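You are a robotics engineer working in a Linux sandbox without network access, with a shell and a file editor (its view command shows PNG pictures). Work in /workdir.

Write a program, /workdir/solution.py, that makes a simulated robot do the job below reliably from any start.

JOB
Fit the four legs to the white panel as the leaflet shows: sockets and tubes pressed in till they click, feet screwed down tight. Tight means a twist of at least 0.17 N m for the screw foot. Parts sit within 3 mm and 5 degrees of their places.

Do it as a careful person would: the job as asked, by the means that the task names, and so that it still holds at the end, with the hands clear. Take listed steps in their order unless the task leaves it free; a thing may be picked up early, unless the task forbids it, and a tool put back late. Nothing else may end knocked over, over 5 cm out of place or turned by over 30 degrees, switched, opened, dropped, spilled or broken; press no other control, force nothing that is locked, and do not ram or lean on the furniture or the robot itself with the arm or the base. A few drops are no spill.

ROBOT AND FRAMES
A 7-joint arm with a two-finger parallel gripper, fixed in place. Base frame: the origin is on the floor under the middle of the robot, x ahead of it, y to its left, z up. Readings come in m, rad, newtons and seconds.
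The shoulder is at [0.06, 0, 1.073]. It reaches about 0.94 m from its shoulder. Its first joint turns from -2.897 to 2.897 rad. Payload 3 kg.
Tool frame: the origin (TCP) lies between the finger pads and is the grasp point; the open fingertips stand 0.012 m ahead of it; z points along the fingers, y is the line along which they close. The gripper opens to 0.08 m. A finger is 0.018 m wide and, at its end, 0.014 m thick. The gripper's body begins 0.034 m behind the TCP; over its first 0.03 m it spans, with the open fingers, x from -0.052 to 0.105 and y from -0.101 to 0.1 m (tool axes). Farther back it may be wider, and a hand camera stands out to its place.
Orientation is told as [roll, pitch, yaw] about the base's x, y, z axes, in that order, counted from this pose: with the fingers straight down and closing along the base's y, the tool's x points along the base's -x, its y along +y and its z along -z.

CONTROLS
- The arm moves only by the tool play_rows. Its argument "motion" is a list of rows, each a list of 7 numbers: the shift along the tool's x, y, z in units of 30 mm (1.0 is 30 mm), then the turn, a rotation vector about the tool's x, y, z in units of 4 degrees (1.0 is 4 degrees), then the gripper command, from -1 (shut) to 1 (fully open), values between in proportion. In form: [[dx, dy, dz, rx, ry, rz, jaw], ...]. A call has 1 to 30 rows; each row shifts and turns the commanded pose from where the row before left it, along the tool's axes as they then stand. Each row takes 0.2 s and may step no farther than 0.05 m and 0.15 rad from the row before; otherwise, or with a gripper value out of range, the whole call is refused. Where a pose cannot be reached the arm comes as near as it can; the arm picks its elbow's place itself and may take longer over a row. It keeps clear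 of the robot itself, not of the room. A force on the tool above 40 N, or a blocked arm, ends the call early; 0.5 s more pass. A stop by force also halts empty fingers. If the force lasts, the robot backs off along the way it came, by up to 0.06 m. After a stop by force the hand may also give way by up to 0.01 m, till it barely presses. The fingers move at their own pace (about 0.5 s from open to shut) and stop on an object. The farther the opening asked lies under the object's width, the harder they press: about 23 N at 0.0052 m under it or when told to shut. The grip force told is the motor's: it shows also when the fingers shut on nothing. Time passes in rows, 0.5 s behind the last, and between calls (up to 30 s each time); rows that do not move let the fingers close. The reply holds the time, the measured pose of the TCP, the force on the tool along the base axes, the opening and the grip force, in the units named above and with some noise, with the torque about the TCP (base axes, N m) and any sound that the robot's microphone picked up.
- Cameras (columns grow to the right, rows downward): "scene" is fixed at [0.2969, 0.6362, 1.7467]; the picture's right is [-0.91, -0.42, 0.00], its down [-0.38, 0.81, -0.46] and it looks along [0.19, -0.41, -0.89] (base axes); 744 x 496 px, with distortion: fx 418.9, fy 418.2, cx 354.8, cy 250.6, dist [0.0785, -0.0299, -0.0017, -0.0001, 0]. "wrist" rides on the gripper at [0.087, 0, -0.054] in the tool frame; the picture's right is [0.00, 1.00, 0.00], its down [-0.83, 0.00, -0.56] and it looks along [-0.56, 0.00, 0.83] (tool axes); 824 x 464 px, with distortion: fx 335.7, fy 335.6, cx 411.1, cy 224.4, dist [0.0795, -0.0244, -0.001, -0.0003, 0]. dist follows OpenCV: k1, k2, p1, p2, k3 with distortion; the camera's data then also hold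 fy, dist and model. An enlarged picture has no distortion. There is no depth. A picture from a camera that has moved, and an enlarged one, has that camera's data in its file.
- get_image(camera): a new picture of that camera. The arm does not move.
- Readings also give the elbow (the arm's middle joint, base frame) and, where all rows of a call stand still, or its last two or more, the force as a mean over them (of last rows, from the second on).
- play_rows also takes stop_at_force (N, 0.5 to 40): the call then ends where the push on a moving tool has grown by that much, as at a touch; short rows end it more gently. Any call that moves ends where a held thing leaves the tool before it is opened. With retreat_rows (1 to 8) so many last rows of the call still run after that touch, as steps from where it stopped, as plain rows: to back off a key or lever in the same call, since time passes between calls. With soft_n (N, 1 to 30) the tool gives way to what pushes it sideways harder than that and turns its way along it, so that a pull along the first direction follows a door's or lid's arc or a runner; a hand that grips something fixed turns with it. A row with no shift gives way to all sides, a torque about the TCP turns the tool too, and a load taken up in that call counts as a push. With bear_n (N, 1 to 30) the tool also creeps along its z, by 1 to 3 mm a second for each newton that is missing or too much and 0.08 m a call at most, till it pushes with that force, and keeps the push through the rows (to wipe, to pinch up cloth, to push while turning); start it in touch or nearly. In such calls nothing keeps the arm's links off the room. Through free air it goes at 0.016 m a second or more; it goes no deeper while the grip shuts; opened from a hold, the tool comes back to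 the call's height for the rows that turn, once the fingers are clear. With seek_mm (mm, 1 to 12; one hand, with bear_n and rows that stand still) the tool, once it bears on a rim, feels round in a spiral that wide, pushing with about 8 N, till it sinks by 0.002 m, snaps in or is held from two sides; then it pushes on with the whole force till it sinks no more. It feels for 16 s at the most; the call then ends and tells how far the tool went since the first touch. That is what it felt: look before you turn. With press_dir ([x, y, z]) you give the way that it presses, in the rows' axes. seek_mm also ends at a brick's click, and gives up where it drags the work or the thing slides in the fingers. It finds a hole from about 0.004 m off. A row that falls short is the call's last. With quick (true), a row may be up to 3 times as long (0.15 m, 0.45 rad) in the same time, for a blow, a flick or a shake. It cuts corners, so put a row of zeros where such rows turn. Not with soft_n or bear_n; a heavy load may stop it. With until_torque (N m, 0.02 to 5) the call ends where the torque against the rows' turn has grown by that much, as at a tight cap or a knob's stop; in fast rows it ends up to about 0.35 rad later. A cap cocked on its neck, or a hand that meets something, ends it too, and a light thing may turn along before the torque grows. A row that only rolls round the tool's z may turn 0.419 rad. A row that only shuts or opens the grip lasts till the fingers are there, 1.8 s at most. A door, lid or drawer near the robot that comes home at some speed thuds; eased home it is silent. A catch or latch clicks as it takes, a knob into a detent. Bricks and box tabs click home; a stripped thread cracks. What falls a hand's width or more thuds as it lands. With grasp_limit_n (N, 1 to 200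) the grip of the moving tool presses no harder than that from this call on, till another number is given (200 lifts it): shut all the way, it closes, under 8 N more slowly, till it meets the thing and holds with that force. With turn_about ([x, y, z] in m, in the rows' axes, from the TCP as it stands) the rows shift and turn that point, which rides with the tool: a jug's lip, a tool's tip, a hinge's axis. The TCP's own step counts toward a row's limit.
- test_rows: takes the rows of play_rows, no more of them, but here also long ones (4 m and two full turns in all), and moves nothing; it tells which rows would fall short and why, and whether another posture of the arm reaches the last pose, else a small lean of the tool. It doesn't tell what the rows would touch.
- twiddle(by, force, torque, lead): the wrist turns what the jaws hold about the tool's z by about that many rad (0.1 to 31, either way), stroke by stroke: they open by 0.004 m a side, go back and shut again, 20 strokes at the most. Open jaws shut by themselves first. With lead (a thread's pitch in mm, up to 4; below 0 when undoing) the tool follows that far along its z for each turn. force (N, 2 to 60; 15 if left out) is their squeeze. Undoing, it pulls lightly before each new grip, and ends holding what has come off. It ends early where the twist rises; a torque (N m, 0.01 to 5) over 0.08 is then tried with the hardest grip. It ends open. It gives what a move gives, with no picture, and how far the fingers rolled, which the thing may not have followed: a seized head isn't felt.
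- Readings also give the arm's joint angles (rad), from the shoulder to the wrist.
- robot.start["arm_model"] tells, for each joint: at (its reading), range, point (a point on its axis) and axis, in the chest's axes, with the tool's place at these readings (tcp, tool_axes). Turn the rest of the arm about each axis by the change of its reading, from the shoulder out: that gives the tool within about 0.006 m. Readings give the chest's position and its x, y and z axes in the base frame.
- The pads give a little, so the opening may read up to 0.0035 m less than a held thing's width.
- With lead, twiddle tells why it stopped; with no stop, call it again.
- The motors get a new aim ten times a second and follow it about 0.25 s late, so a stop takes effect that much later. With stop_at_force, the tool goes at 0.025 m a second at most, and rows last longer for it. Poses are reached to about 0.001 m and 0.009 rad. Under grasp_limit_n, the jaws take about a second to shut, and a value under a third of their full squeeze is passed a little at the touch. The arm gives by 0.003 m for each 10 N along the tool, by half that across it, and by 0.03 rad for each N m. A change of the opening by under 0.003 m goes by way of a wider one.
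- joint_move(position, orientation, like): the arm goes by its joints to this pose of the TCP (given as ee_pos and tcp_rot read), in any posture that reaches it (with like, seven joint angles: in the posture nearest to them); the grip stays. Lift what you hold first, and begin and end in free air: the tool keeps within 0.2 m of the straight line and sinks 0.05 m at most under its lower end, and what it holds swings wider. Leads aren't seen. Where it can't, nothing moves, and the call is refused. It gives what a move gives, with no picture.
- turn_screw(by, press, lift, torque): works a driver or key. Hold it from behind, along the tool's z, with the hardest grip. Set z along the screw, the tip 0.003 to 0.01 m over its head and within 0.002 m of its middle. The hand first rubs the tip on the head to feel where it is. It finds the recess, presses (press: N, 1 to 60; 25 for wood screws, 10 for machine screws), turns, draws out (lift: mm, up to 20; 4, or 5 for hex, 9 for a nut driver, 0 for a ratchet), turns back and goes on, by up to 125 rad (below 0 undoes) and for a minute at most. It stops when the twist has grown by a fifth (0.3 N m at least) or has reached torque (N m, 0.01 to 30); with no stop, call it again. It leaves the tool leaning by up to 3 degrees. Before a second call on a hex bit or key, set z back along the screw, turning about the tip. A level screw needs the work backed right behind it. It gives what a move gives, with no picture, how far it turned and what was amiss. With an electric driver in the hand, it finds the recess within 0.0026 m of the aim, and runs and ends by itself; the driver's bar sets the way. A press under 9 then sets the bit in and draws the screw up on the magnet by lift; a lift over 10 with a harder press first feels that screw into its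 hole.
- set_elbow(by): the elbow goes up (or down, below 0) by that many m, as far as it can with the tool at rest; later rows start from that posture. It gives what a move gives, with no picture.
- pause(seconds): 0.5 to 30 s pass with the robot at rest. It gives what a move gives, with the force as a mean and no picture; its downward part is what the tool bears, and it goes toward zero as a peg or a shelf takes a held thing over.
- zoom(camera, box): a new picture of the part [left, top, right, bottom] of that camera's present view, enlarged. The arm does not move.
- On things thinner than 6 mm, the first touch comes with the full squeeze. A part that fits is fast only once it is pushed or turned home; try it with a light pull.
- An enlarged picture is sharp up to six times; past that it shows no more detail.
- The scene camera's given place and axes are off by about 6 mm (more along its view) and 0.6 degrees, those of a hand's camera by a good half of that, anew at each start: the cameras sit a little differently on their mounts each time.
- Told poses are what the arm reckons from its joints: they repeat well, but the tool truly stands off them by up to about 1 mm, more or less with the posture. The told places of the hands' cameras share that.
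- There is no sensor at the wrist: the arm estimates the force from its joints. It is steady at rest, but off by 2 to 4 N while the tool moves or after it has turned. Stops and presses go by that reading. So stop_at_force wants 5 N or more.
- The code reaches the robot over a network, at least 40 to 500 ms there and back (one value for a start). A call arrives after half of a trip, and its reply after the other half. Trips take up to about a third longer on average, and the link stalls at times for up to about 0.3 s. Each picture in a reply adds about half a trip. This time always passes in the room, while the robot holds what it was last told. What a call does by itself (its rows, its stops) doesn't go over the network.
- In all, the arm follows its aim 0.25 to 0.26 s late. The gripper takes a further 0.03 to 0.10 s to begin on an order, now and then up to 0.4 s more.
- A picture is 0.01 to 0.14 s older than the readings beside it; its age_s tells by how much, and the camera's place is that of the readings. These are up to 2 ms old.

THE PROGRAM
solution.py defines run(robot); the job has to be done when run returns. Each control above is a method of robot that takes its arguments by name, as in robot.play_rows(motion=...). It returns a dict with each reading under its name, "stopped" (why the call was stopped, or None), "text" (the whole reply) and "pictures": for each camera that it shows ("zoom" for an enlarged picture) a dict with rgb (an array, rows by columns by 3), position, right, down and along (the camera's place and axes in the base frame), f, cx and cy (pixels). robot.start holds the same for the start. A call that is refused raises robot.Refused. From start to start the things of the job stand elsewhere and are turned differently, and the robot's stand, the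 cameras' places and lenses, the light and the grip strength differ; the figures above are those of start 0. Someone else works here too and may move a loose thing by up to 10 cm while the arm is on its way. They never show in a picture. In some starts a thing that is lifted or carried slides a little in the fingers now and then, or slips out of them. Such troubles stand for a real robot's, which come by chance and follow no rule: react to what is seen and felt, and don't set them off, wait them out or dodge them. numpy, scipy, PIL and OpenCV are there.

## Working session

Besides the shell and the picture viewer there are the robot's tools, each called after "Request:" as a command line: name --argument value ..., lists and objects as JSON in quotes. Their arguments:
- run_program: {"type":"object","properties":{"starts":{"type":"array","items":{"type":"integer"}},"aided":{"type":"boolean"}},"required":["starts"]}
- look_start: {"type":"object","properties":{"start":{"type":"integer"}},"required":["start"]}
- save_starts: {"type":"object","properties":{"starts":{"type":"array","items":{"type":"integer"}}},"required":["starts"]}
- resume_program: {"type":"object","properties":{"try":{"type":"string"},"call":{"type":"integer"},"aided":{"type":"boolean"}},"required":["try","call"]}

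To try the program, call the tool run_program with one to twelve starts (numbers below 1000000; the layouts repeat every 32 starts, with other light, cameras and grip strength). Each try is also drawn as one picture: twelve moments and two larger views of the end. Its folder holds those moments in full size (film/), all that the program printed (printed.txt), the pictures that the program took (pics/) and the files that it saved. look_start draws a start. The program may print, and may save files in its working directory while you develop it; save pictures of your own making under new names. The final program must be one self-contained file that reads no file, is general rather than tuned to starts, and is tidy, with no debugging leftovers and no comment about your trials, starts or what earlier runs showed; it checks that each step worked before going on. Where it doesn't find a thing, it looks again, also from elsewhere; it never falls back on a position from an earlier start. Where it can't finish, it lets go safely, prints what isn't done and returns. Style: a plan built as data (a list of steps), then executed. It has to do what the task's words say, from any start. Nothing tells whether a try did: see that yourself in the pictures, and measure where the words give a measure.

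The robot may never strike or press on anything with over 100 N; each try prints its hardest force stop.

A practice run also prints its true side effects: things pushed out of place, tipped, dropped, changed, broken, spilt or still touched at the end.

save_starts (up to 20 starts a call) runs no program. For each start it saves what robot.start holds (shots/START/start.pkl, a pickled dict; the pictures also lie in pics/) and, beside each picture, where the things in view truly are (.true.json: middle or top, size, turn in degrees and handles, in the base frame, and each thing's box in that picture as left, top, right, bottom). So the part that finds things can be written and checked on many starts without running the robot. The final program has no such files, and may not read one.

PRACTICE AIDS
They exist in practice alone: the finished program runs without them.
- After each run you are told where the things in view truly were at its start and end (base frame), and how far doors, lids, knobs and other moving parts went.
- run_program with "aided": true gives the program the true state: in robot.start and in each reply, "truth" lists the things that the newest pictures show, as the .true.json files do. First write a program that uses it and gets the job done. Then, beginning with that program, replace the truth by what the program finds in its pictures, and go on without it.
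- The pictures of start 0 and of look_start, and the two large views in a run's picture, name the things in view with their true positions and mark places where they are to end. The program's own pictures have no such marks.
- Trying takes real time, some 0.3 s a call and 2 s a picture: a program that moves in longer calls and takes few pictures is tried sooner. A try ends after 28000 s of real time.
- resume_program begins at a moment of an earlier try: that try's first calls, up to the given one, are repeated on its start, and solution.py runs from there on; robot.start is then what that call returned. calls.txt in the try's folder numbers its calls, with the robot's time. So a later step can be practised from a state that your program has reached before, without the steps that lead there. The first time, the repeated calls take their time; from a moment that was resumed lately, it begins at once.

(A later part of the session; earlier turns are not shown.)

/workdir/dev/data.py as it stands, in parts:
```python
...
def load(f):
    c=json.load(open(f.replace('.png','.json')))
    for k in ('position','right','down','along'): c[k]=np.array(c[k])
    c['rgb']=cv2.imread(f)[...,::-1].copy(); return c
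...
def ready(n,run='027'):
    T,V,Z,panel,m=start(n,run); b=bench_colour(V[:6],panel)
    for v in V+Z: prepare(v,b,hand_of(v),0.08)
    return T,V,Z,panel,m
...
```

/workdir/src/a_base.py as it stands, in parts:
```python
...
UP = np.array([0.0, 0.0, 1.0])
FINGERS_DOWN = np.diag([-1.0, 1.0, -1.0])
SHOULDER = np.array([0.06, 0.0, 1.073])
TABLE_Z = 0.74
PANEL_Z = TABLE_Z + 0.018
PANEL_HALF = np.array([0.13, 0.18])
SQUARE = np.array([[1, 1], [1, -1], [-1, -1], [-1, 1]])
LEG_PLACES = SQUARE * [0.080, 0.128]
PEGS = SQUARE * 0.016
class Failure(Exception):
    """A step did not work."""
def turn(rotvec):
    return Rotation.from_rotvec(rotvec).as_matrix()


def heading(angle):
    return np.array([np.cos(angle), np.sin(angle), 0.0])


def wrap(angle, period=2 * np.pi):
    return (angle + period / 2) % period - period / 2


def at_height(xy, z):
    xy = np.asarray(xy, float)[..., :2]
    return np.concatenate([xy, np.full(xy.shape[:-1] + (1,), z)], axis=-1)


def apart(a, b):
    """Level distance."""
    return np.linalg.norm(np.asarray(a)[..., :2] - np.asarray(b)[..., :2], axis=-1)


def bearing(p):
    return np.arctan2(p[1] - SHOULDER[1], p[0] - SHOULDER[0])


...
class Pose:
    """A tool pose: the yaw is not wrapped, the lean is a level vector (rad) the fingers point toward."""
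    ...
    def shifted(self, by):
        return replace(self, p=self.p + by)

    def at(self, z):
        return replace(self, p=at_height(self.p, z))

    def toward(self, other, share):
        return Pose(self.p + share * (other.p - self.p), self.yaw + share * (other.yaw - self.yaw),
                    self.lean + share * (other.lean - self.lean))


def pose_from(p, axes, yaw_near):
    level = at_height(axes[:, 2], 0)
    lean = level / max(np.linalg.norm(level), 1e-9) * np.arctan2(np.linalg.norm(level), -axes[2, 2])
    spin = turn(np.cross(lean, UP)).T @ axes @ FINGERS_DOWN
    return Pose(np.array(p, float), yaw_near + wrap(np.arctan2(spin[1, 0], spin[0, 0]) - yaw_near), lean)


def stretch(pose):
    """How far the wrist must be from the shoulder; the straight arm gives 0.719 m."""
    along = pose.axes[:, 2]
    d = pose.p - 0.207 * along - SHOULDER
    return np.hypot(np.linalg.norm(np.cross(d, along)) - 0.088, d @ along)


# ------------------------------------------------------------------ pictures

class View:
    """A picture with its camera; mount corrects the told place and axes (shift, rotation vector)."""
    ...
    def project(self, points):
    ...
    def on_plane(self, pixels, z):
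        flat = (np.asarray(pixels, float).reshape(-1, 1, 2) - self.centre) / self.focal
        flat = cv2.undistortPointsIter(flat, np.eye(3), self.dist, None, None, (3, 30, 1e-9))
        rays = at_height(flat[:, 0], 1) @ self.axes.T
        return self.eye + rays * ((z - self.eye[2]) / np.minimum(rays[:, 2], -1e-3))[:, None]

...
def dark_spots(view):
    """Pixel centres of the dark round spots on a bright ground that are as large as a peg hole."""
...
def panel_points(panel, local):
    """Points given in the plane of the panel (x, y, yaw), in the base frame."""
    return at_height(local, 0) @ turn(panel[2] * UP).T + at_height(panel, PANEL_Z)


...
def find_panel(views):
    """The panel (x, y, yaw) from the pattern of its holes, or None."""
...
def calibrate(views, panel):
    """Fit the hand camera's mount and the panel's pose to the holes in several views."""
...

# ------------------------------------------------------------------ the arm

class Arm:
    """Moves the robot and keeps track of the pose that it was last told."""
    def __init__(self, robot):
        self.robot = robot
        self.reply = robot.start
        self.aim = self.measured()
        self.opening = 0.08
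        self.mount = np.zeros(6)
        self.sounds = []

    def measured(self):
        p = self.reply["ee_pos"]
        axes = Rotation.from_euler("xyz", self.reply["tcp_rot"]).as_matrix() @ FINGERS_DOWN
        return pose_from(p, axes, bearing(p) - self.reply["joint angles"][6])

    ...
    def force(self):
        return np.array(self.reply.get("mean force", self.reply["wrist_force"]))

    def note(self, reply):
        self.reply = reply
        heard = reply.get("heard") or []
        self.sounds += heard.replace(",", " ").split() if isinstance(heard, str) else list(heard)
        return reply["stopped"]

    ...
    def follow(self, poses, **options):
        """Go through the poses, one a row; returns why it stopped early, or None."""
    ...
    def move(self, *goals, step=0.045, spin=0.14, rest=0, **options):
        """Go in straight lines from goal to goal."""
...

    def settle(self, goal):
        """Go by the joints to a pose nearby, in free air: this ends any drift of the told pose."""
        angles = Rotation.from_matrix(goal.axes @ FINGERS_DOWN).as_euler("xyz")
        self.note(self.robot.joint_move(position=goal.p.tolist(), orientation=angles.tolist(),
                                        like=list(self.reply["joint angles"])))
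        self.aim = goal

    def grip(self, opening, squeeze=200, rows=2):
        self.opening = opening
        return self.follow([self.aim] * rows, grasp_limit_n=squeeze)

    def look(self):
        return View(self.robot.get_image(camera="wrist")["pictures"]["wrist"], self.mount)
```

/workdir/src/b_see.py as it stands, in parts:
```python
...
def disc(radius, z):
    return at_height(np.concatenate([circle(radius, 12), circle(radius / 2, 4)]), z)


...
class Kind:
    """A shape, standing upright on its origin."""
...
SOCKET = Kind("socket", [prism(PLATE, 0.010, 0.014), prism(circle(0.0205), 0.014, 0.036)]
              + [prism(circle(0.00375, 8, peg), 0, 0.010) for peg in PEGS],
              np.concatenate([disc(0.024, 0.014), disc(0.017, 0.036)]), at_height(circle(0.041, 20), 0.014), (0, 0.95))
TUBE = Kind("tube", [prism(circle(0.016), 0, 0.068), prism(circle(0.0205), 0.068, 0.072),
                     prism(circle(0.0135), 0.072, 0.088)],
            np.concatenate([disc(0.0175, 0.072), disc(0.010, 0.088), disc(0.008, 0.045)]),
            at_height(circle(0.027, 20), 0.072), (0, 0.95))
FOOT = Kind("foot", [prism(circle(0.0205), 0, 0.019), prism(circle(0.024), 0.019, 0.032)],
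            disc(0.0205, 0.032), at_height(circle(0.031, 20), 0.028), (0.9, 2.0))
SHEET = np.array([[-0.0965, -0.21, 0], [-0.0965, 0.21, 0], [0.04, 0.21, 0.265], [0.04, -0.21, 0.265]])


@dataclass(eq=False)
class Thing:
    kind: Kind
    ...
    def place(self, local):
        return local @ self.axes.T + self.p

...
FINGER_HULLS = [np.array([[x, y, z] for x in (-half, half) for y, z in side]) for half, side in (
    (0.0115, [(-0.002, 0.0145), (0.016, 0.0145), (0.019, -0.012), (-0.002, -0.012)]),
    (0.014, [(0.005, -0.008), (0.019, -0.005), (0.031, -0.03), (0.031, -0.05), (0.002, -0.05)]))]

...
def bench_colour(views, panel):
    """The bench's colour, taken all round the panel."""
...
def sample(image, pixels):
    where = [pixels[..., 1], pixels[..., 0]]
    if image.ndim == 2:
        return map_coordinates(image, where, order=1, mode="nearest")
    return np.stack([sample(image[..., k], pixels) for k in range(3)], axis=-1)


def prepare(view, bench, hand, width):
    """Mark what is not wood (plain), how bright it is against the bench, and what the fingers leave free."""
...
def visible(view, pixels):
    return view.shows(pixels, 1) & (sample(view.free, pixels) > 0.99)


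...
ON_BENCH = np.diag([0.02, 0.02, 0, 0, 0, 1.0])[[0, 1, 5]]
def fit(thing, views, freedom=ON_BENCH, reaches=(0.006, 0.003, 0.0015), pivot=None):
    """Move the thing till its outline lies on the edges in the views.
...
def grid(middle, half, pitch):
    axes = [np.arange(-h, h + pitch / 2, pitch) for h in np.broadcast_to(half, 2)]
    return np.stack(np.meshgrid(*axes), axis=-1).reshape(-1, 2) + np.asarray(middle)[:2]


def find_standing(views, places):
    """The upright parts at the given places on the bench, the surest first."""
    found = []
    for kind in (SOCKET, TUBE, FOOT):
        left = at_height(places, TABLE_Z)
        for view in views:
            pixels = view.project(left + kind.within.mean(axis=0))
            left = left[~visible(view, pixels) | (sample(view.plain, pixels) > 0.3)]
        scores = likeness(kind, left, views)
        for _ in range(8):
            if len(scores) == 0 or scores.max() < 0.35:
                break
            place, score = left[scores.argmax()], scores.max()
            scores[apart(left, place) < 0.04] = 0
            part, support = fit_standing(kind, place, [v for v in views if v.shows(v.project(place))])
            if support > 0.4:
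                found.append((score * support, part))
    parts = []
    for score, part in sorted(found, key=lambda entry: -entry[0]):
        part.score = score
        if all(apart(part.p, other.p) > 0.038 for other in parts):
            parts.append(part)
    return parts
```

View /workdir/tmp/a.png

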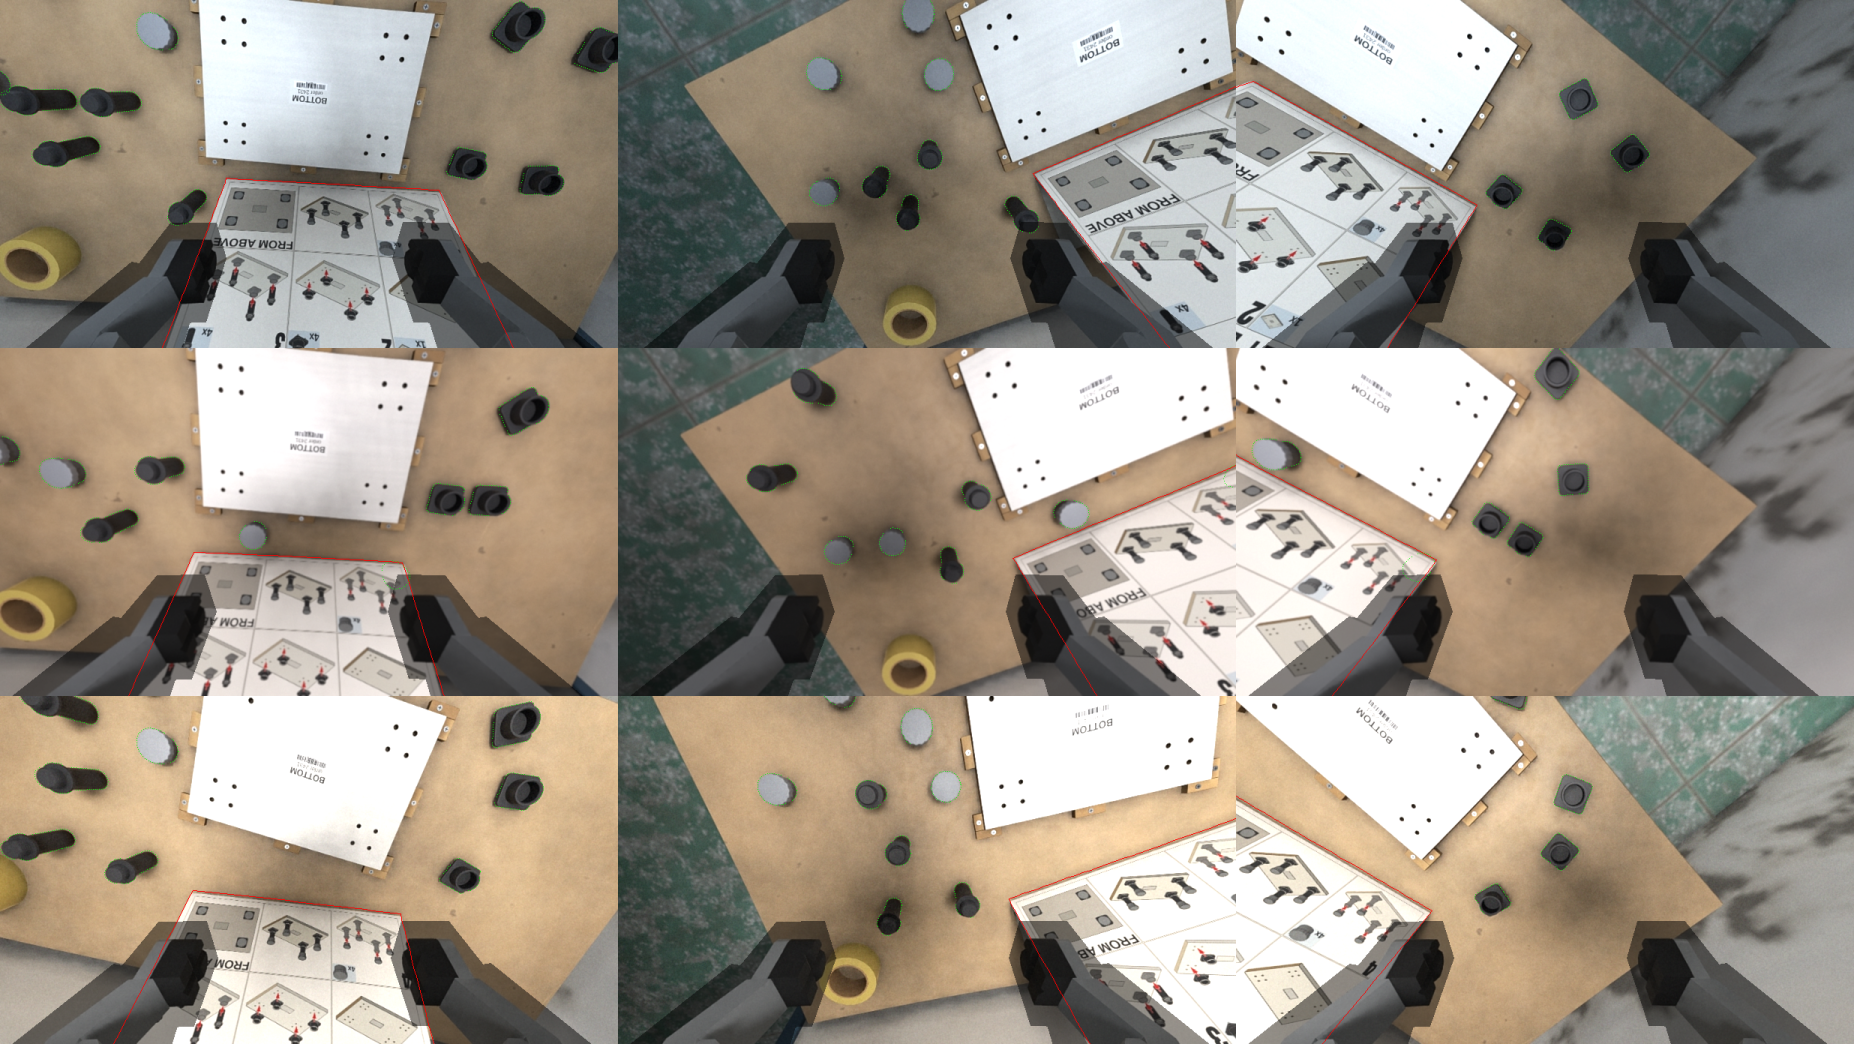

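```bash
cd /workdir; python - <<'EOF'
s=open('src/b_see.py').read()
s=s.replace("np.concatenate([disc(0.0175, 0.072), disc(0.010, 0.088), disc(0.008, 0.045)]),\n            at_height","np.concatenate([disc(0.017, 0.072), disc(0.010, 0.088)]), at_height")
s=s.replace("""[0.04, -0.21, 0.265]])
""","""[0.04, -0.21, 0.265]])
LEAFLET = Kind("leaflet", [SHEET], np.linspace([-0.088, -0.2, 0.016], [-0.088, 0.2, 0.016], 21),
               np.concatenate([np.linspace([-0.106, -0.2, 0], [-0.106, 0.2, 0], 11),
                               [[x, y, 0] for x in (-0.093, -0.085) for y in (-0.225, 0.225)]]), (0, np.inf))
""")
s=s.replace("""    (0.0115, [(-0.002, 0.0145), (0.016, 0.0145), (0.019, -0.012), (-0.002, -0.012)]),
    (0.014, [(0.005, -0.008), (0.019, -0.005), (0.031, -0.03), (0.031, -0.05), (0.002, -0.05)]))]""","""    (0.0105, [(-0.001, 0.0135), (0.015, 0.0135), (0.017, -0.011), (-0.001, -0.011)]),
    (0.012, [(0.005, -0.008), (0.017, -0.006), (0.028, -0.03), (0.028, -0.05), (0.006, -0.05)]))]""")
s=s.replace("""        part.score = score
""","""        part.score = score  #DBG
""")
s+='''

def find_leaflet(views, panel):
    """The leaflet that stands beyond the panel, or None."""
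    places = at_height(panel_points(panel, grid([0.35, 0], [0.12, 0.26], 0.012)), TABLE_Z)
    best, most = None, 0.3
    for yaw in panel[2] + np.radians(np.arange(-24, 25, 3)):
        axes = turn(yaw * UP)
        total, count = np.zeros((2, len(places), len(LEAFLET.within) + len(LEAFLET.around)))
        for view in views:
            pixels = view.project(places[:, None] + np.concatenate([LEAFLET.within, LEAFLET.around]) @ axes.T)
            shown = visible(view, pixels)
            total += sample(view.plain, pixels) * shown
            count += shown
        inner, outer = np.split((total + 0.05) / (count + 0.1), [len(LEAFLET.within)], axis=1)
        scores = inner.mean(axis=1) ** 2 * (1 - outer.mean(axis=1))
        if scores.max() > most:
            best, most = Thing(LEAFLET, places[scores.argmax()], axes), scores.max()
    return best and fit(best, views, reaches=(0.012, 0.006, 0.003))[0]
'''
open('src/b_see.py','w').write(s)
s=open('src/a_base.py').read()
a=s.index("# ------------------------------------------------------------------ the arm")
open('src/a_base.py','w').write(s[:a].rstrip()+'\n')
arm=s[a:]
arm=arm[:arm.index("    def settle")].replace("        self.mount = np.zeros(6)\n","")+'''    def settle(self, goal):
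        """Go by the joints to a pose nearby, elbow up, in free air: this ends any drift of pose and posture."""
        angles = Rotation.from_matrix(goal.axes @ FINGERS_DOWN).as_euler("xyz")
        like = np.array(self.reply["joint angles"])
        like[[0, 2]] += np.clip(like[2], -0.5, 0.5) * np.array([np.cos(like[1]), -1])
        stopped = self.note(self.robot.joint_move(position=goal.p.tolist(), orientation=angles.tolist(),
                                                  like=like.tolist()))
        self.aim = self.measured() if stopped else goal
        return stopped

    def grip(self, opening, squeeze=200, rows=2):
        self.opening = opening
        return self.follow([self.aim] * rows, grasp_limit_n=squeeze)
'''
open('src/c_arm.py','w').write('\n\n'+arm)
EOF
cat > src/d_room.py <<'EOF'


# ------------------------------------------------------------------ room for the hand

HAND_BOXES = np.array([[[-0.024, -0.102, -0.11], [0.024, 0.102, -0.034]],
                       [[-0.053, -0.02, -0.11], [0.113, 0.02, -0.046]],
                       [[-0.055, -0.055, -0.30], [0.055, 0.055, -0.10]]])
FINGER_BOXES = np.array([[[-0.0095, 0, -0.012], [0.0095, 0.016, 0.013]],
                         [[-0.011, 0.005, -0.04], [0.011, 0.027, -0.012]]])
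BOX_CORNERS = np.array(list(itertools.product((False, True), repeat=3)))
MOST_STRETCH = 0.7155


def skin(thing):
    """Points all over a thing."""
    if thing.kind is LEAFLET:
        face = np.linspace(np.linspace(SHEET[0], SHEET[1], 36), np.linspace(SHEET[3], SHEET[2], 36), 25)
        props = np.linspace(face[:, [0, -1]], face[:, [0, -1]] * [0, 1, 0] + [0.0965, 0, 0], 12)
        return thing.place(np.concatenate([face.reshape(-1, 3), props.reshape(-1, 3)]))
    return thing.place(np.concatenate([
        np.linspace(low[::2], high[::2], 2 + int((high[0, 2] - low[0, 2]) / 0.012)).reshape(-1, 3)
        for low, high in (np.split(corners, 2) for corners in thing.kind.solids)]))


class Room:
    """Tells how near the hand, and what it holds, come to the things on the bench."""

    def __init__(self, panel, things):
        self.panel = panel
        edge = np.linspace(SQUARE, np.roll(SQUARE, 1, axis=0), 36).reshape(-1, 2)
        jig = panel_points(panel, edge * (PANEL_HALF + 0.02)) - 0.006 * UP
        self.points = np.concatenate([panel_points(panel, edge * PANEL_HALF), jig] + [skin(t) for t in things])

    def floor(self, points):
        local = (points - at_height(self.panel, 0)) @ turn(self.panel[2] * UP)
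        return np.where((abs(local[..., :2]) < PANEL_HALF).all(axis=-1), PANEL_Z, TABLE_Z)

    def gap(self, pose, opening, held=None):
        left = FINGER_BOXES + [0, opening / 2, 0]
        boxes = [HAND_BOXES, left, np.sort(left * [1, -1, 1], axis=1)]
        corners = np.concatenate([np.where(BOX_CORNERS, high, low) for low, high in np.concatenate(boxes)])
        corners = corners @ pose.axes.T + pose.p
        least = (corners[:, 2] - self.floor(corners)).min() + 0.004
        local = (self.points[apart(self.points, pose.p) < 0.28] - pose.p) @ pose.axes
        frames = [(local, np.concatenate(boxes))]
        if held:
            shape = np.concatenate(held.kind.solids)
            frames.append(((local - held.p) @ held.axes, np.array([[shape.min(axis=0), shape.max(axis=0)]])))
        for points, limits in frames:
            outside = np.maximum(np.maximum(limits[:, :1] - points, points - limits[:, 1:]), 0)
            least = min(least, np.sqrt((outside ** 2).sum(axis=2).min(initial=1)))
        return least

    def way_gap(self, poses, opening, held=None, enough=0.0):
        least = 1.0
        for a, b in zip(poses, poses[1:]):
            length = np.linalg.norm(b.p - a.p) + 0.11 * (abs(b.yaw - a.yaw) + np.linalg.norm(b.lean - a.lean))
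            for share in np.linspace(0, 1, 2 + int(length / 0.02)):
                pose = a.toward(b, share)
                least = min(least, self.gap(pose, opening, held) if stretch(pose) < MOST_STRETCH + 0.002 else -1)
                if least <= enough:
                    return least
        return least

    def route(self, start, goal, opening, held=None):
        """Poses that lead up, across and down to the goal, no higher than the things between ask for."""
        def drawn_in(pose):
            return pose.shifted(min(0, 0.55 - apart(pose.p, SHOULDER)) * heading(bearing(pose.p)))

        best, widest = None, 0.003
        wanted = min(0.02, min(self.gap(pose, opening, held) for pose in (start, goal)) - 0.002)
        for z in max(start.p[2], goal.p[2]) + np.arange(0, 0.25, 0.025):
            a, b = start.at(z), goal.at(z)
            for way in ([a, b], [a, drawn_in(a), b], [a, drawn_in(b), b], [a, drawn_in(a), drawn_in(b), b]):
                gap = self.way_gap(way, opening, held, widest)
                if gap > widest:
                    best, widest = way + [goal], gap
                    if gap >= wanted:
                        return best
        if best is None:
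            raise Failure("there is no clear way for the hand")
        return best
EOF
cat > src/e_job.py <<'EOF'


# ------------------------------------------------------------------ the job

GRIP_HEIGHT = {SOCKET: 0.029, TUBE: 0.086, FOOT: 0.027}
GRIP_WIDTH = {SOCKET: 0.0407, TUBE: 0.0266, FOOT: 0.048}
SEAT_HEIGHT = {SOCKET: -0.010, TUBE: 0.005, FOOT: 0.077}    # of the part's underside over the panel
MOUTH_HEIGHT = {SOCKET: 0.0, TUBE: 0.026, FOOT: 0.093}      # where it first meets its counterpart
SPIN_RANGE = (-1.85, 3.4)                                   # of the hand's yaw against the arm's bearing
PITCH = 0.003
THREAD_TURNS = 3


def yaws_at(p, yaw, period):
    """All yaws a whole number of periods from the given one that the wrist can take at that place."""
    low, high = bearing(p) + np.array(SPIN_RANGE)
    return np.arange(low + (yaw - low) % period, high, period)


@dataclass
class Leg:
    p: np.ndarray
    parts: dict = field(default_factory=dict)
    turned: float = 0.0


class Job:
    def __init__(self, robot):
        self.robot = robot
        self.arm = Arm(robot)
        self.mount = np.zeros(6)
        self.panel = self.bench = self.leaflet = None
        self.legs, self.loose = [], []
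        self.held = None        # the part in the fingers, in the tool's frame

    # -------------------------------------------------------------- looking

    def look(self):
        view = View(self.robot.get_image(camera="wrist")["pictures"]["wrist"], self.mount)
        view.hand, view.width = self.arm.measured(), self.arm.width
        return view if self.bench is None else prepare(view, self.bench, view.hand, view.width)

    def look_from_above(self, angle, distance):
        lean = np.interp(distance, [0.5, 0.66], [-0.3, -0.15]) * heading(angle)
        self.go(self.arm.aim.at(max(self.arm.aim.p[2], 1.05)),
                Pose(at_height(SHOULDER + distance * heading(angle), 1.13), angle, lean), rest=2)
        return self.look()

    def sweep(self, shift=0.0):
        stations = [(0.66, 0.44), (0.5, 0.66), (0, 0.6), (-0.5, 0.66), (-0.66, 0.44), (0, 0.44)]
        return [self.look_from_above(bearing(self.panel) + angle + shift, distance) for angle, distance in stations]

    def survey(self):
        """Find the panel, calibrate the hand's camera on its holes, and find the leaflet and the parts."""
        self.arm.grip(0.08)
        for angle in np.radians([0, -35, 35, -70, 70]):
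            self.panel = find_panel([self.look_from_above(angle, 0.5)])
            if self.panel is not None:
                break
        else:
            raise Failure("the panel was not found")
        views, close = self.sweep(), []
        for k, spin in ((2, 0.4), (1, 1.9), (3, -0.4), (0, -1.4)):
            self.go(Pose(panel_points(self.panel, LEG_PLACES[k] * [0.7, 1]) + 0.13 * UP, self.panel[2] + spin), rest=3)
            close.append(self.look())
        self.mount, self.panel, miss = calibrate(views + close, self.panel)
        log('calibrated', self.mount, self.panel, miss)  #DBG
        if miss > 0.6:
            raise Failure("the holes do not fit the panel's pattern")
        self.bench = bench_colour(views, self.panel)
        self.legs = [Leg(p) for p in panel_points(self.panel, LEG_PLACES)]
        self.take_stock([prepare(view, self.bench, view.hand, view.width) for view in views])

    def take_stock(self, views):
        self.leaflet = find_leaflet(views, self.panel)
        if self.leaflet is None:
            raise Failure("the leaflet, which the hand must keep clear of, was not found")
        self.loose = find_standing(views, self.open_places(panel_points(self.panel, grid([0.05, 0], [0.34, 0.7], 0.005))))
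        log('stock', self.leaflet.p, [(t.kind.name, *t.p[:2].round(3).tolist(), round(float(t.score), 2)) for t in self.loose])  #DBG

    def open_places(self, places):
        """Those places that are neither under the panel nor under or behind the leaflet."""
        local = (at_height(places, TABLE_Z) - self.leaflet.p) @ self.leaflet.axes
        beside = (local[:, 0] < SHEET[0, 0] - 0.01) | (abs(local[:, 1]) > SHEET[1, 1] + 0.01)
        return places[beside & (self.room().floor(at_height(places, 0)) == TABLE_Z)]

    def fitted(self):
        return [part for leg in self.legs for part in leg.parts.values()]

    def room(self, without=()):
        return Room(self.panel, [t for t in self.loose + self.fitted() + [self.leaflet] if t not in without])

    def all_in_place(self, view):
        """Whether the view shows no bare bench where a loose thing should be."""
        for thing in self.loose + [self.leaflet]:
            pixels = view.project(thing.place(thing.kind.within))
            pixels = pixels[visible(view, pixels)]
            if len(pixels) > 8 and sample(view.plain, pixels).mean() < 0.6:
                log('missing', thing.kind.name, thing.p)  #DBG
                return False
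        return True

    # -------------------------------------------------------------- moving

    def check_hold(self):
        if self.held and self.arm.width < 0.015:
            kind, self.held = self.held.kind, None
            raise Failure(f"the {kind.name} slipped out of the fingers")

    def go(self, *goals, **options):
        stopped = self.arm.move(*goals, **options)
        self.check_hold()
        if stopped:
            raise Failure(f"the arm stopped on its way ({stopped})")

    def travel(self, goal):
        opening = self.arm.width if self.held else max(self.arm.width, self.arm.opening)
        self.go(*self.room().route(self.arm.aim, goal, opening, self.held), step=0.035 if self.held else 0.045)
        self.arm.settle(goal)
        self.go(goal, rest=2)

    def feel(self, goal, force, step=0.002):
        """Go slowly toward the goal; tells whether something was touched."""
        stopped = self.arm.move(goal, step=step, stop_at_force=force)
        self.check_hold()
        return bool(stopped)

    def heard(self):
        sounds, self.arm.sounds = self.arm.sounds, []
        return sounds

    # -------------------------------------------------------------- picking up

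    def grasps(self, part):
        """Ways to take an upright part: (cost, pose, opening)."""
        room, ways = self.room(without=[part]), []
        opening = GRIP_WIDTH[part.kind] + 0.016
        for tilt in (0, 0.2, 0.35, 0.5, 0.65, 0.8, 0.95):
            rise = 0 if part.kind is FOOT else max(0.0, 0.013 * (np.cos(tilt) - 1) + 0.009 * np.sin(tilt))
            p = part.p + (GRIP_HEIGHT[part.kind] + rise) * UP
            for yaw, sign in itertools.product(yaws_at(p, part.yaw, np.pi / 12), (1, -1) if tilt else (1,)):
                pose = Pose(p, yaw, sign * tilt * heading(yaw))
                if stretch(pose) > MOST_STRETCH or pose.lean @ heading(bearing(p)) < tilt - 0.4:
                    continue
                gap = room.way_gap([pose, pose.shifted(0.08 * UP)], opening, enough=0.003)
                if gap > 0.003:
                    askew = abs(wrap(yaw - part.yaw, np.pi / 2)) if part.kind is SOCKET else 0
                    cost = (2 * tilt + 150 * max(0, 0.015 - gap) + 50 * max(0, stretch(pose) - 0.695)
                            + 0.3 * askew + 0.08 * abs(yaw - bearing(p)))
                    ways.append((cost, pose, opening))
            if ways and min(way[0] for way in ways) < 2 * tilt + 0.3:
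                break
        return ways

    def pick(self, kind):
        arm = self.arm
        ways = [(*way, part) for part in self.loose if part.kind is kind for way in self.grasps(part)]
        if not ways:
            raise Failure(f"no {kind.name} was found within reach")
        cost, pose, opening, part = min(ways, key=lambda way: way[0])
        log('pick', kind.name, part.p, 'yaw', pose.yaw, 'lean', pose.lean, 'cost', cost, 'stretch', stretch(pose))  #DBG
        arm.opening = opening
        self.travel(pose.shifted(0.08 * UP))
        for height in (0.028, 0):
            view = self.look()
            seen, support = fit(part, [view], ON_BENCH if kind is SOCKET else ON_BENCH[:2])
            log('  seen', (seen.p - part.p) * 1000, np.degrees(seen.yaw - part.yaw), support)  #DBG
            if support < 0.4 or not self.all_in_place(view):
                raise Failure("the parts are no longer where they were")
            pose = pose.shifted(seen.p - part.p)
            part.p, part.axes = seen.p, seen.axes
            if self.feel(pose.shifted(height * UP), 8, step=0.005):
                raise Failure(f"the hand met something on its way down to a {kind.name}")
        arm.grip(0, rows=3)
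        if abs(arm.width - GRIP_WIDTH[kind]) > 0.004:
            arm.grip(opening)
            raise Failure(f"the fingers did not close on the {kind.name}")
        hand = arm.measured()
        self.loose.remove(part)
        self.held = Thing(kind, (part.p - hand.p) @ hand.axes * [1, 0, 1], hand.axes.T @ part.axes)
        self.go(pose.shifted(0.04 * UP), step=0.01)

    # -------------------------------------------------------------- fitting

    def holding_pose(self, p, yaw):
        """The tool pose near that yaw that holds the part upright at p; a socket also square with the panel."""
        upright = pose_from(p, self.held.axes.T, yaw)
        spin = yaw - upright.yaw
        if self.held.kind is SOCKET:
            spin -= wrap(spin - self.panel[2], np.pi / 2)
        axes = turn(spin * UP) @ upright.axes
        return pose_from(p - axes @ self.held.p, axes, yaw)

    def viewing_pose(self, seated):
        """Where the camera shows the held part with its place in front of it."""
        kind = self.held.kind
        return seated.shifted((MOUTH_HEIGHT[kind] - SEAT_HEIGHT[kind] + 0.025) * UP + 0.04 * heading(seated.yaw))

    def best_yaw(self, leg):
        room, ways = self.room(without=leg.parts.values()), []
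        for yaw in yaws_at(leg.p, self.panel[2], np.pi / 8):
            pose = self.holding_pose(leg.p + SEAT_HEIGHT[self.held.kind] * UP, yaw)
            above = self.viewing_pose(pose)
            spin = pose.yaw - bearing(leg.p)
            gap = room.way_gap([pose, pose.at(above.p[2]), above], self.arm.width + 0.016)
            if gap > 0.004 and SPIN_RANGE[0] < spin < SPIN_RANGE[1]:
                inward = heading(pose.yaw) @ (at_height(self.panel, PANEL_Z) - leg.p)
                awkward = np.linalg.norm(pose.lean) - pose.lean @ heading(bearing(leg.p))
                ways.append((150 * max(0, 0.02 - gap) - 4 * inward + 0.15 * abs(spin) + 4 * awkward, pose.yaw))
        if not ways:
            raise Failure("there is no room for the hand at the leg")
        return min(ways)[1]

    def check_held(self, leg):
        """See how the part sits in the fingers and, for a socket, just where its holes are."""
        view, kind = self.look(), self.held.kind
        hand = view.hand
        if kind is SOCKET:
            holes = leg.p + at_height(PEGS, 0) @ turn(self.panel[2] * UP).T
            spots = dark_spots(view)
            if len(spots):
                offsets = (view.on_plane(spots, PANEL_Z) - holes[:, None]).reshape(-1, 3)
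                offsets = offsets[apart(offsets, [0, 0]) < 0.004]
                log('  holes', (offsets[:, :2] * 1000).T)  #DBG
                if len(offsets) >= 2:
                    leg.p = leg.p + offsets.mean(axis=0)
        for part in self.fitted() + self.loose:
            for corners in part.kind.solids:
                if view.depth(part.place(corners)).min() > 0.02:
                    cv2.fillConvexPoly(view.free, cv2.convexHull(view.project(part.place(corners)).astype(np.int32)), 0)
        part = Thing(kind, hand.p + hand.axes @ self.held.p, hand.axes @ self.held.axes)
        x, y, z = hand.axes.T
        none = np.zeros(3)
        freedom = [np.r_[0.002 * x, none], np.r_[0.0001 * y, none], np.r_[0.002 * z, none],
                   np.r_[none, 0.003 * x], np.r_[none, 0.06 * y]]
        if kind is SOCKET:
            freedom.append(np.r_[none, 0.05 * part.axes[:, 2]])
        part, support = fit(part, [view], np.array(freedom), (0.005, 0.003, 0.0015, 0.001), hand.p)
        seen = Thing(kind, (part.p - hand.p) @ hand.axes, hand.axes.T @ part.axes)
        log('  in hand', seen.p * 1000, (seen.p - self.held.p) * 1000, np.degrees(Rotation.from_matrix(seen.axes @ self.held.axes.T).as_rotvec()), support)  #DBG
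        if support > 0.4:
            self.held = seen

    def underside(self):
        hand = self.arm.measured()
        return hand.p + hand.axes @ self.held.p

    def insert(self, kind, leg, short_by, force):
        """Fetch a part and lower it into its place, till it is short_by from its seat or meets that force."""
        if not self.held:
            self.pick(kind)
        yaw = self.best_yaw(leg)
        depth = MOUTH_HEIGHT[kind] - SEAT_HEIGHT[kind]
        self.travel(self.viewing_pose(self.holding_pose(leg.p + SEAT_HEIGHT[kind] * UP, yaw)))
        self.check_held(leg)
        seated = self.holding_pose(leg.p + SEAT_HEIGHT[kind] * UP, yaw)
        self.go(seated.shifted((depth + 0.02) * UP), seated.shifted((depth + 0.008) * UP), step=0.01, rest=1)
        log('  over', (self.underside() - leg.p) * 1000, 'yaw', seated.yaw, seated.lean)  #DBG
        self.feel(seated.shifted(short_by * UP), force, step=0.0015)
        left = self.underside()[2] - PANEL_Z - SEAT_HEIGHT[kind]
        log('  in', (self.underside() - leg.p) * 1000, 'left', left, self.arm.sounds)  #DBG
        if left > depth - 0.004:
            self.go(self.arm.aim.shifted(0.02 * UP), step=0.005)
            raise Failure(f"the {kind.name} did not go in")
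        leg.parts[kind] = Thing(kind, leg.p + SEAT_HEIGHT[kind] * UP, turn(self.panel[2] * UP))

    def let_go(self):
        self.held = None
        self.arm.grip(self.arm.width + 0.012)
        self.go(self.arm.aim.shifted(0.04 * UP), step=0.01)

    def upright_over(self, leg, height, opening):
        """A pose with the fingers straight down over the leg that has room, near the present yaw."""
        room = self.room(without=leg.parts.values())
        return min((Pose(leg.p + height * UP, yaw) for yaw in yaws_at(leg.p, self.arm.aim.yaw, np.pi / 8)),
                   key=lambda pose: 0.1 * abs(pose.yaw - self.arm.aim.yaw) - 100 * min(room.gap(pose, opening), 0.015))

    def press(self, touch, force):
        """Press along the fingers, from just short of the pose of first touch; tells whether it clicked."""
        along = touch.axes[:, 2]
        self.feel(touch.shifted(-0.003 * along), 8, step=0.005)
        self.go(self.arm.aim, rest=2)
        idle = self.arm.force
        for depth in np.arange(-0.001, 0.008, 0.001):
            self.go(touch.shifted(depth * along), rest=2)
            log('  press', round(depth * 1000), (self.arm.p - touch.p) * 1000, self.arm.force - idle, self.arm.sounds)  #DBG
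            if self.arm.sounds or (idle - self.arm.force) @ along > force:
                break
        self.go(touch.shifted(-0.035 * along), step=0.01)
        return "snap" in self.arm.sounds

    def fit_socket(self, number):
        leg = self.legs[number]
        self.heard()
        self.insert(SOCKET, leg, -0.004, 8)
        self.let_go()
        if self.heard()[-1:] != ["snap"]:
            self.reseat(leg)

    def fit_tube(self, number):
        leg = self.legs[number]
        if TUBE not in leg.parts:
            self.insert(TUBE, leg, 0.005, 6)
            self.let_go()
        if "pop" in self.heard():
            self.reseat(leg)
        self.arm.opening = 0.031
        touch = self.upright_over(leg, SEAT_HEIGHT[FOOT] + 0.014, self.arm.opening)
        self.travel(touch.shifted(0.03 * UP))
        clicked = self.press(touch, 8)
        if "pop" in self.heard():
            self.reseat(leg)
        if not clicked:
            raise Failure("the tube did not click")

    def reseat(self, leg):
        """Press the socket home with one fingertip on a corner of its plate."""
        room, ways = self.room(without=[leg.parts[SOCKET]]), []
        for corner, tilt, side in itertools.product(range(4), (0.3, 0.45), (1, -1)):
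            angle = self.panel[2] + np.pi / 4 + corner * np.pi / 2
            for yaw in yaws_at(leg.p, angle, 2 * np.pi):
                pose = Pose(leg.p + 0.004 * UP - 0.032 * heading(angle), yaw, tilt * heading(angle))
                pose = pose.shifted(-pose.axes @ [0, side * 0.047, 0.012])
                back = pose.shifted(-0.15 * pose.axes[:, 2])
                ways.append((min(room.way_gap([pose, back], 0.08), 0.01) + 0.002 * pose.lean @ heading(bearing(leg.p)), pose, back))
        gap, pose, back = max(ways, key=lambda way: way[0])
        log('reseat', gap, pose)  #DBG
        if gap < 0.001:
            raise Failure("there is no room to press the socket home")
        self.arm.opening = 0.08
        self.travel(back)
        self.heard()
        self.press(pose, 10)
        self.go(back, step=0.02)
        if self.heard()[-1:] != ["snap"]:
            raise Failure("the socket did not click")

    def put_foot(self, number):
        leg = self.legs[number]
        self.insert(FOOT, leg, THREAD_TURNS * PITCH + 0.0025, 6)
        self.let_go()
        if "pop" in self.heard():
            self.reseat(leg)

    def screw_foot(self, number):
        leg, arm = self.legs[number], self.arm

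        def on_head(yaw, turned):
            rise = max(0.0, PITCH * (THREAD_TURNS - turned / (2 * np.pi)))
            return Pose(leg.p + (SEAT_HEIGHT[FOOT] + GRIP_HEIGHT[FOOT] + rise) * UP, yaw)

        first = bearing(leg.p) + 2.9
        arm.opening = 0.06
        self.travel(on_head(first, leg.turned).shifted(0.035 * UP))
        for _ in range(7):
            start = on_head(first, leg.turned)
            self.go(start, step=0.005, rest=2)
            arm.grip(0.051)
            idle = arm.force
            log('  at', (arm.p - start.p) * 1000)  #DBG
            arm.grip(0, squeeze=3, rows=3)
            log('  g3', (arm.p - start.p) * 1000, arm.force - idle, arm.width, arm.sounds)  #DBG
            arm.grip(0, squeeze=12, rows=3)
            log('  g12', (arm.p - start.p) * 1000, arm.force - idle, arm.width, arm.sounds)  #DBG
            stopped = arm.move(on_head(first - 4.2, leg.turned + 4.2), until_torque=0.28)
            leg.turned += first - arm.aim.yaw
            log('  turned', leg.turned, (arm.p - leg.p) * 1000, arm.force - idle, arm.reply['moment'], arm.width, arm.sounds, stopped)  #DBG
            arm.grip(0.06)
            if "pop" in self.heard():
                self.go(arm.aim.shifted(0.04 * UP))
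                self.reseat(leg)
                arm.opening = 0.06
                self.travel(on_head(first, leg.turned).shifted(0.035 * UP))
            elif stopped:
                break
        self.go(arm.aim.shifted(0.04 * UP))

    def stand_clear(self):
        self.look_from_above(bearing(self.panel), 0.5)

    def recover(self):
        if not self.held and self.bench is not None:
            self.arm.opening = 0.08
            self.take_stock(self.sweep())


PLAN = ([("find the panel and the parts", Job.survey)]
        + [(f"press in socket {k + 1}", Job.fit_socket, k) for k in (1, 2, 0, 3)]
        + [(f"press in tube {k + 1}", Job.fit_tube, k) for k in (0, 3, 1, 2)]
        + [step for k in (0, 3, 1, 2) for step in ((f"put on foot {k + 1}", Job.put_foot, k),
                                                   (f"screw down foot {k + 1}", Job.screw_foot, k))]
        + [("take the hand away", Job.stand_clear)])


def run(robot):
    job = Job(robot)
    DEBUG['job'] = job  #DBG
    for name, action, *arguments in PLAN:
        for attempt in range(3):
            try:
                log('==', name)  #DBG
                if attempt:
                    job.recover()
                action(job, *arguments)
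                break
            except (Failure, robot.Refused) as trouble:
                print(f"{name}: {trouble}")
        else:
            break
    print(' ' * 3000)  #DBG
EOF
cat > src/f_debug.py <<'EOF'
DEBUG = {'calls': 0}  #DBG
def log(*a):  #DBG
    f = lambda x: np.array2string(x, precision=4 if abs(x).max(initial=0) < 1.2 and x.size != 3 else (3 if abs(x).max(initial=0) < 1.2 else 1), suppress_small=True, max_line_width=200).replace('\n', '') if isinstance(x, np.ndarray) else ('%.4g' % x if isinstance(x, float) else str(x))  #DBG
    print('%.1f' % DEBUG['job'].arm.reply['t'] if 'job' in DEBUG else '', ' '.join(' '.join(f(x).split()) if not isinstance(x, str) else x for x in a))  #DBG
EOF
cat > build.sh <<'EOF'
cd /workdir; cat src/[a-m]_*.py $@ > solution.py; python -m py_compile solution.py
EOF
bash build.sh; cat > tmp/t3.py <<'EOF'
import sys; sys.path.insert(0,'dev')
from data import *
class Fake:
    start=pickle.load(open('shots/0/start.pkl','rb'))
for n in range(12):
    T,V,Z,panel,m=ready(n); t=time.time()
    j=Job(Fake); j.panel=panel
    import sol; sol.log=lambda *a:None
    j.take_stock(V[:6]); L=[t for t in T if t['name']=='leaflet'][0]
    print(n,len(j.loose),'%.1fs'%(time.time()-t),((j.leaflet.p-L['centre'])[:2]*1000).round(),round(np.degrees(j.leaflet.yaw)-90-L['yaw']),'min %.2f'%min(p.score for p in j.loose),end=' ')
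    t=time.time()
    for p in j.loose:
        w=j.grasps(p)
        if not w: print('NONE',p.kind.name,p.p,end='')
        else:
            c,pose,_=min(w,key=lambda w:w[0])
            if c>0.4: print('| %s c%.1f t%.2f s%.3f g%.0f'%(p.kind.name,c,np.linalg.norm(pose.lean),stretch(pose),1000*j.room([p]).gap(pose,_)),end='')
    print(' %.1fs'%(time.time()-t))
EOF
python tmp/t3.py
```

```text
0 12 4.3s [3. 0.] 0 min 0.44  1.0s
1 12 4.2s [ 3. -0.] 0 min 0.53 | foot c0.5 t0.00 s0.433 g12| socket c0.7 t0.20 s0.698 g20 1.2s
2 12 4.3s [ 5. -1.] 0 min 0.54 | socket c0.5 t0.20 s0.683 g16| foot c0.5 t0.20 s0.457 g16 1.2s
3 11 4.4s [ 4. -1.] 0 min 0.45 | foot c0.4 t0.20 s0.678 g16| tube c0.4 t0.20 s0.683 g71 0.9s
4 12 2.6s [4. 0.] 0 min 0.45  0.5s
5 12 3.1s [3. 1.] 0 min 0.39 | tube c1.7 t0.65 s0.697 g13| tube c1.0 t0.50 s0.688 g15| tube c0.7 t0.20 s0.700 g17 0.9s
6 12 2.6s [ 2. -4.] 0 min 0.56  0.6s
7 12 2.6s [ 6. -0.] 0 min 0.47  0.6s
8 12 2.5s [3. 0.] 0 min 0.49 | foot c0.4 t0.20 s0.558 g16| foot c0.7 t0.20 s0.475 g13| tube c0.4 t0.20 s0.665 g30 0.8s
9 12 2.5s [ 4. -1.] 0 min 0.55 | socket c1.2 t0.50 s0.693 g20| tube c0.9 t0.35 s0.699 g39 0.7s
10 12 2.6s [ 4. -2.] 0 min 0.47 | socket c0.4 t0.20 s0.691 g20| socket c0.5 t0.20 s0.689 g20 0.6s
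11 12 2.5s [3. 1.] 0 min 0.43 NONE foot [ 0.8309 -0.3239  0.74  ]| tube c0.4 t0.20 s0.682 g25 0.6s
```

Request:
run_program --starts '[1]' --aided true

```text
start 1: the program ran to its end; ended at 1400 s after 690 calls; force stops 0; side effects: none; picture: runs/028_start1/film.png
truly, at the start (base frame, m): leg socket middle [0.498, 0.498, 0.758], turned -14.0 degrees; leg tube middle [0.65, -0.367, 0.784], turned 4.0 degrees; screw foot middle [0.633, -0.475, 0.756], turned 21.0 degrees; leg socket middle [0.716, 0.484, 0.758], turned 97.0 degrees; leg tube middle [0.728, -0.341, 0.784], turned -26.0 degrees; screw foot middle [0.531, -0.194, 0.756], turned 174.0 degrees; leg socket middle [0.697, 0.349, 0.758], turned 83.0 degrees; leg tube middle [0.815, -0.154, 0.784], turned -96.0 degrees; screw foot middle [0.454, -0.366, 0.756], turned -66.0 degrees; leg socket middle [0.475, 0.362, 0.758], turned 152.0 degrees; leg tube middle [0.641, -0.26, 0.784], turned -145.0 degrees; screw foot middle [0.44, -0.189, 0.756], turned -14.0 degrees
truly, at the end (base frame, m): leg socket middle [0.516, -0.078, 0.767], turned -89.0 degrees; leg tube middle [0.676, 0.178, 0.808], turned -33.0 degrees; screw foot middle [0.516, 0.178, 0.851], turned 24.0 degrees; leg socket middle [0.516, 0.178, 0.766], turned 89.0 degrees; leg tube middle [0.516, 0.178, 0.807], turned -41.0 degrees; screw foot middle [0.516, -0.078, 0.852], turned 148.0 degrees; leg socket middle [0.676, 0.178, 0.767], turned -89.0 degrees; leg tube middle [0.516, -0.078, 0.808], turned -81.0 degrees; screw foot middle [0.676, 0.178, 0.855], turned -143.0 degrees; leg socket middle [0.676, -0.078, 0.767], turned -179.0 degrees; leg tube middle [0.676, -0.078, 0.808], turned -1.0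 degrees; screw foot middle [0.676, -0.078, 0.852], turned 72.0 degrees; bottom panel middle [0.596, 0.05, 0.749], turned -90.0 degrees; leaflet middle [0.861, 0.115, 0.873], turned -88.0 degrees
```

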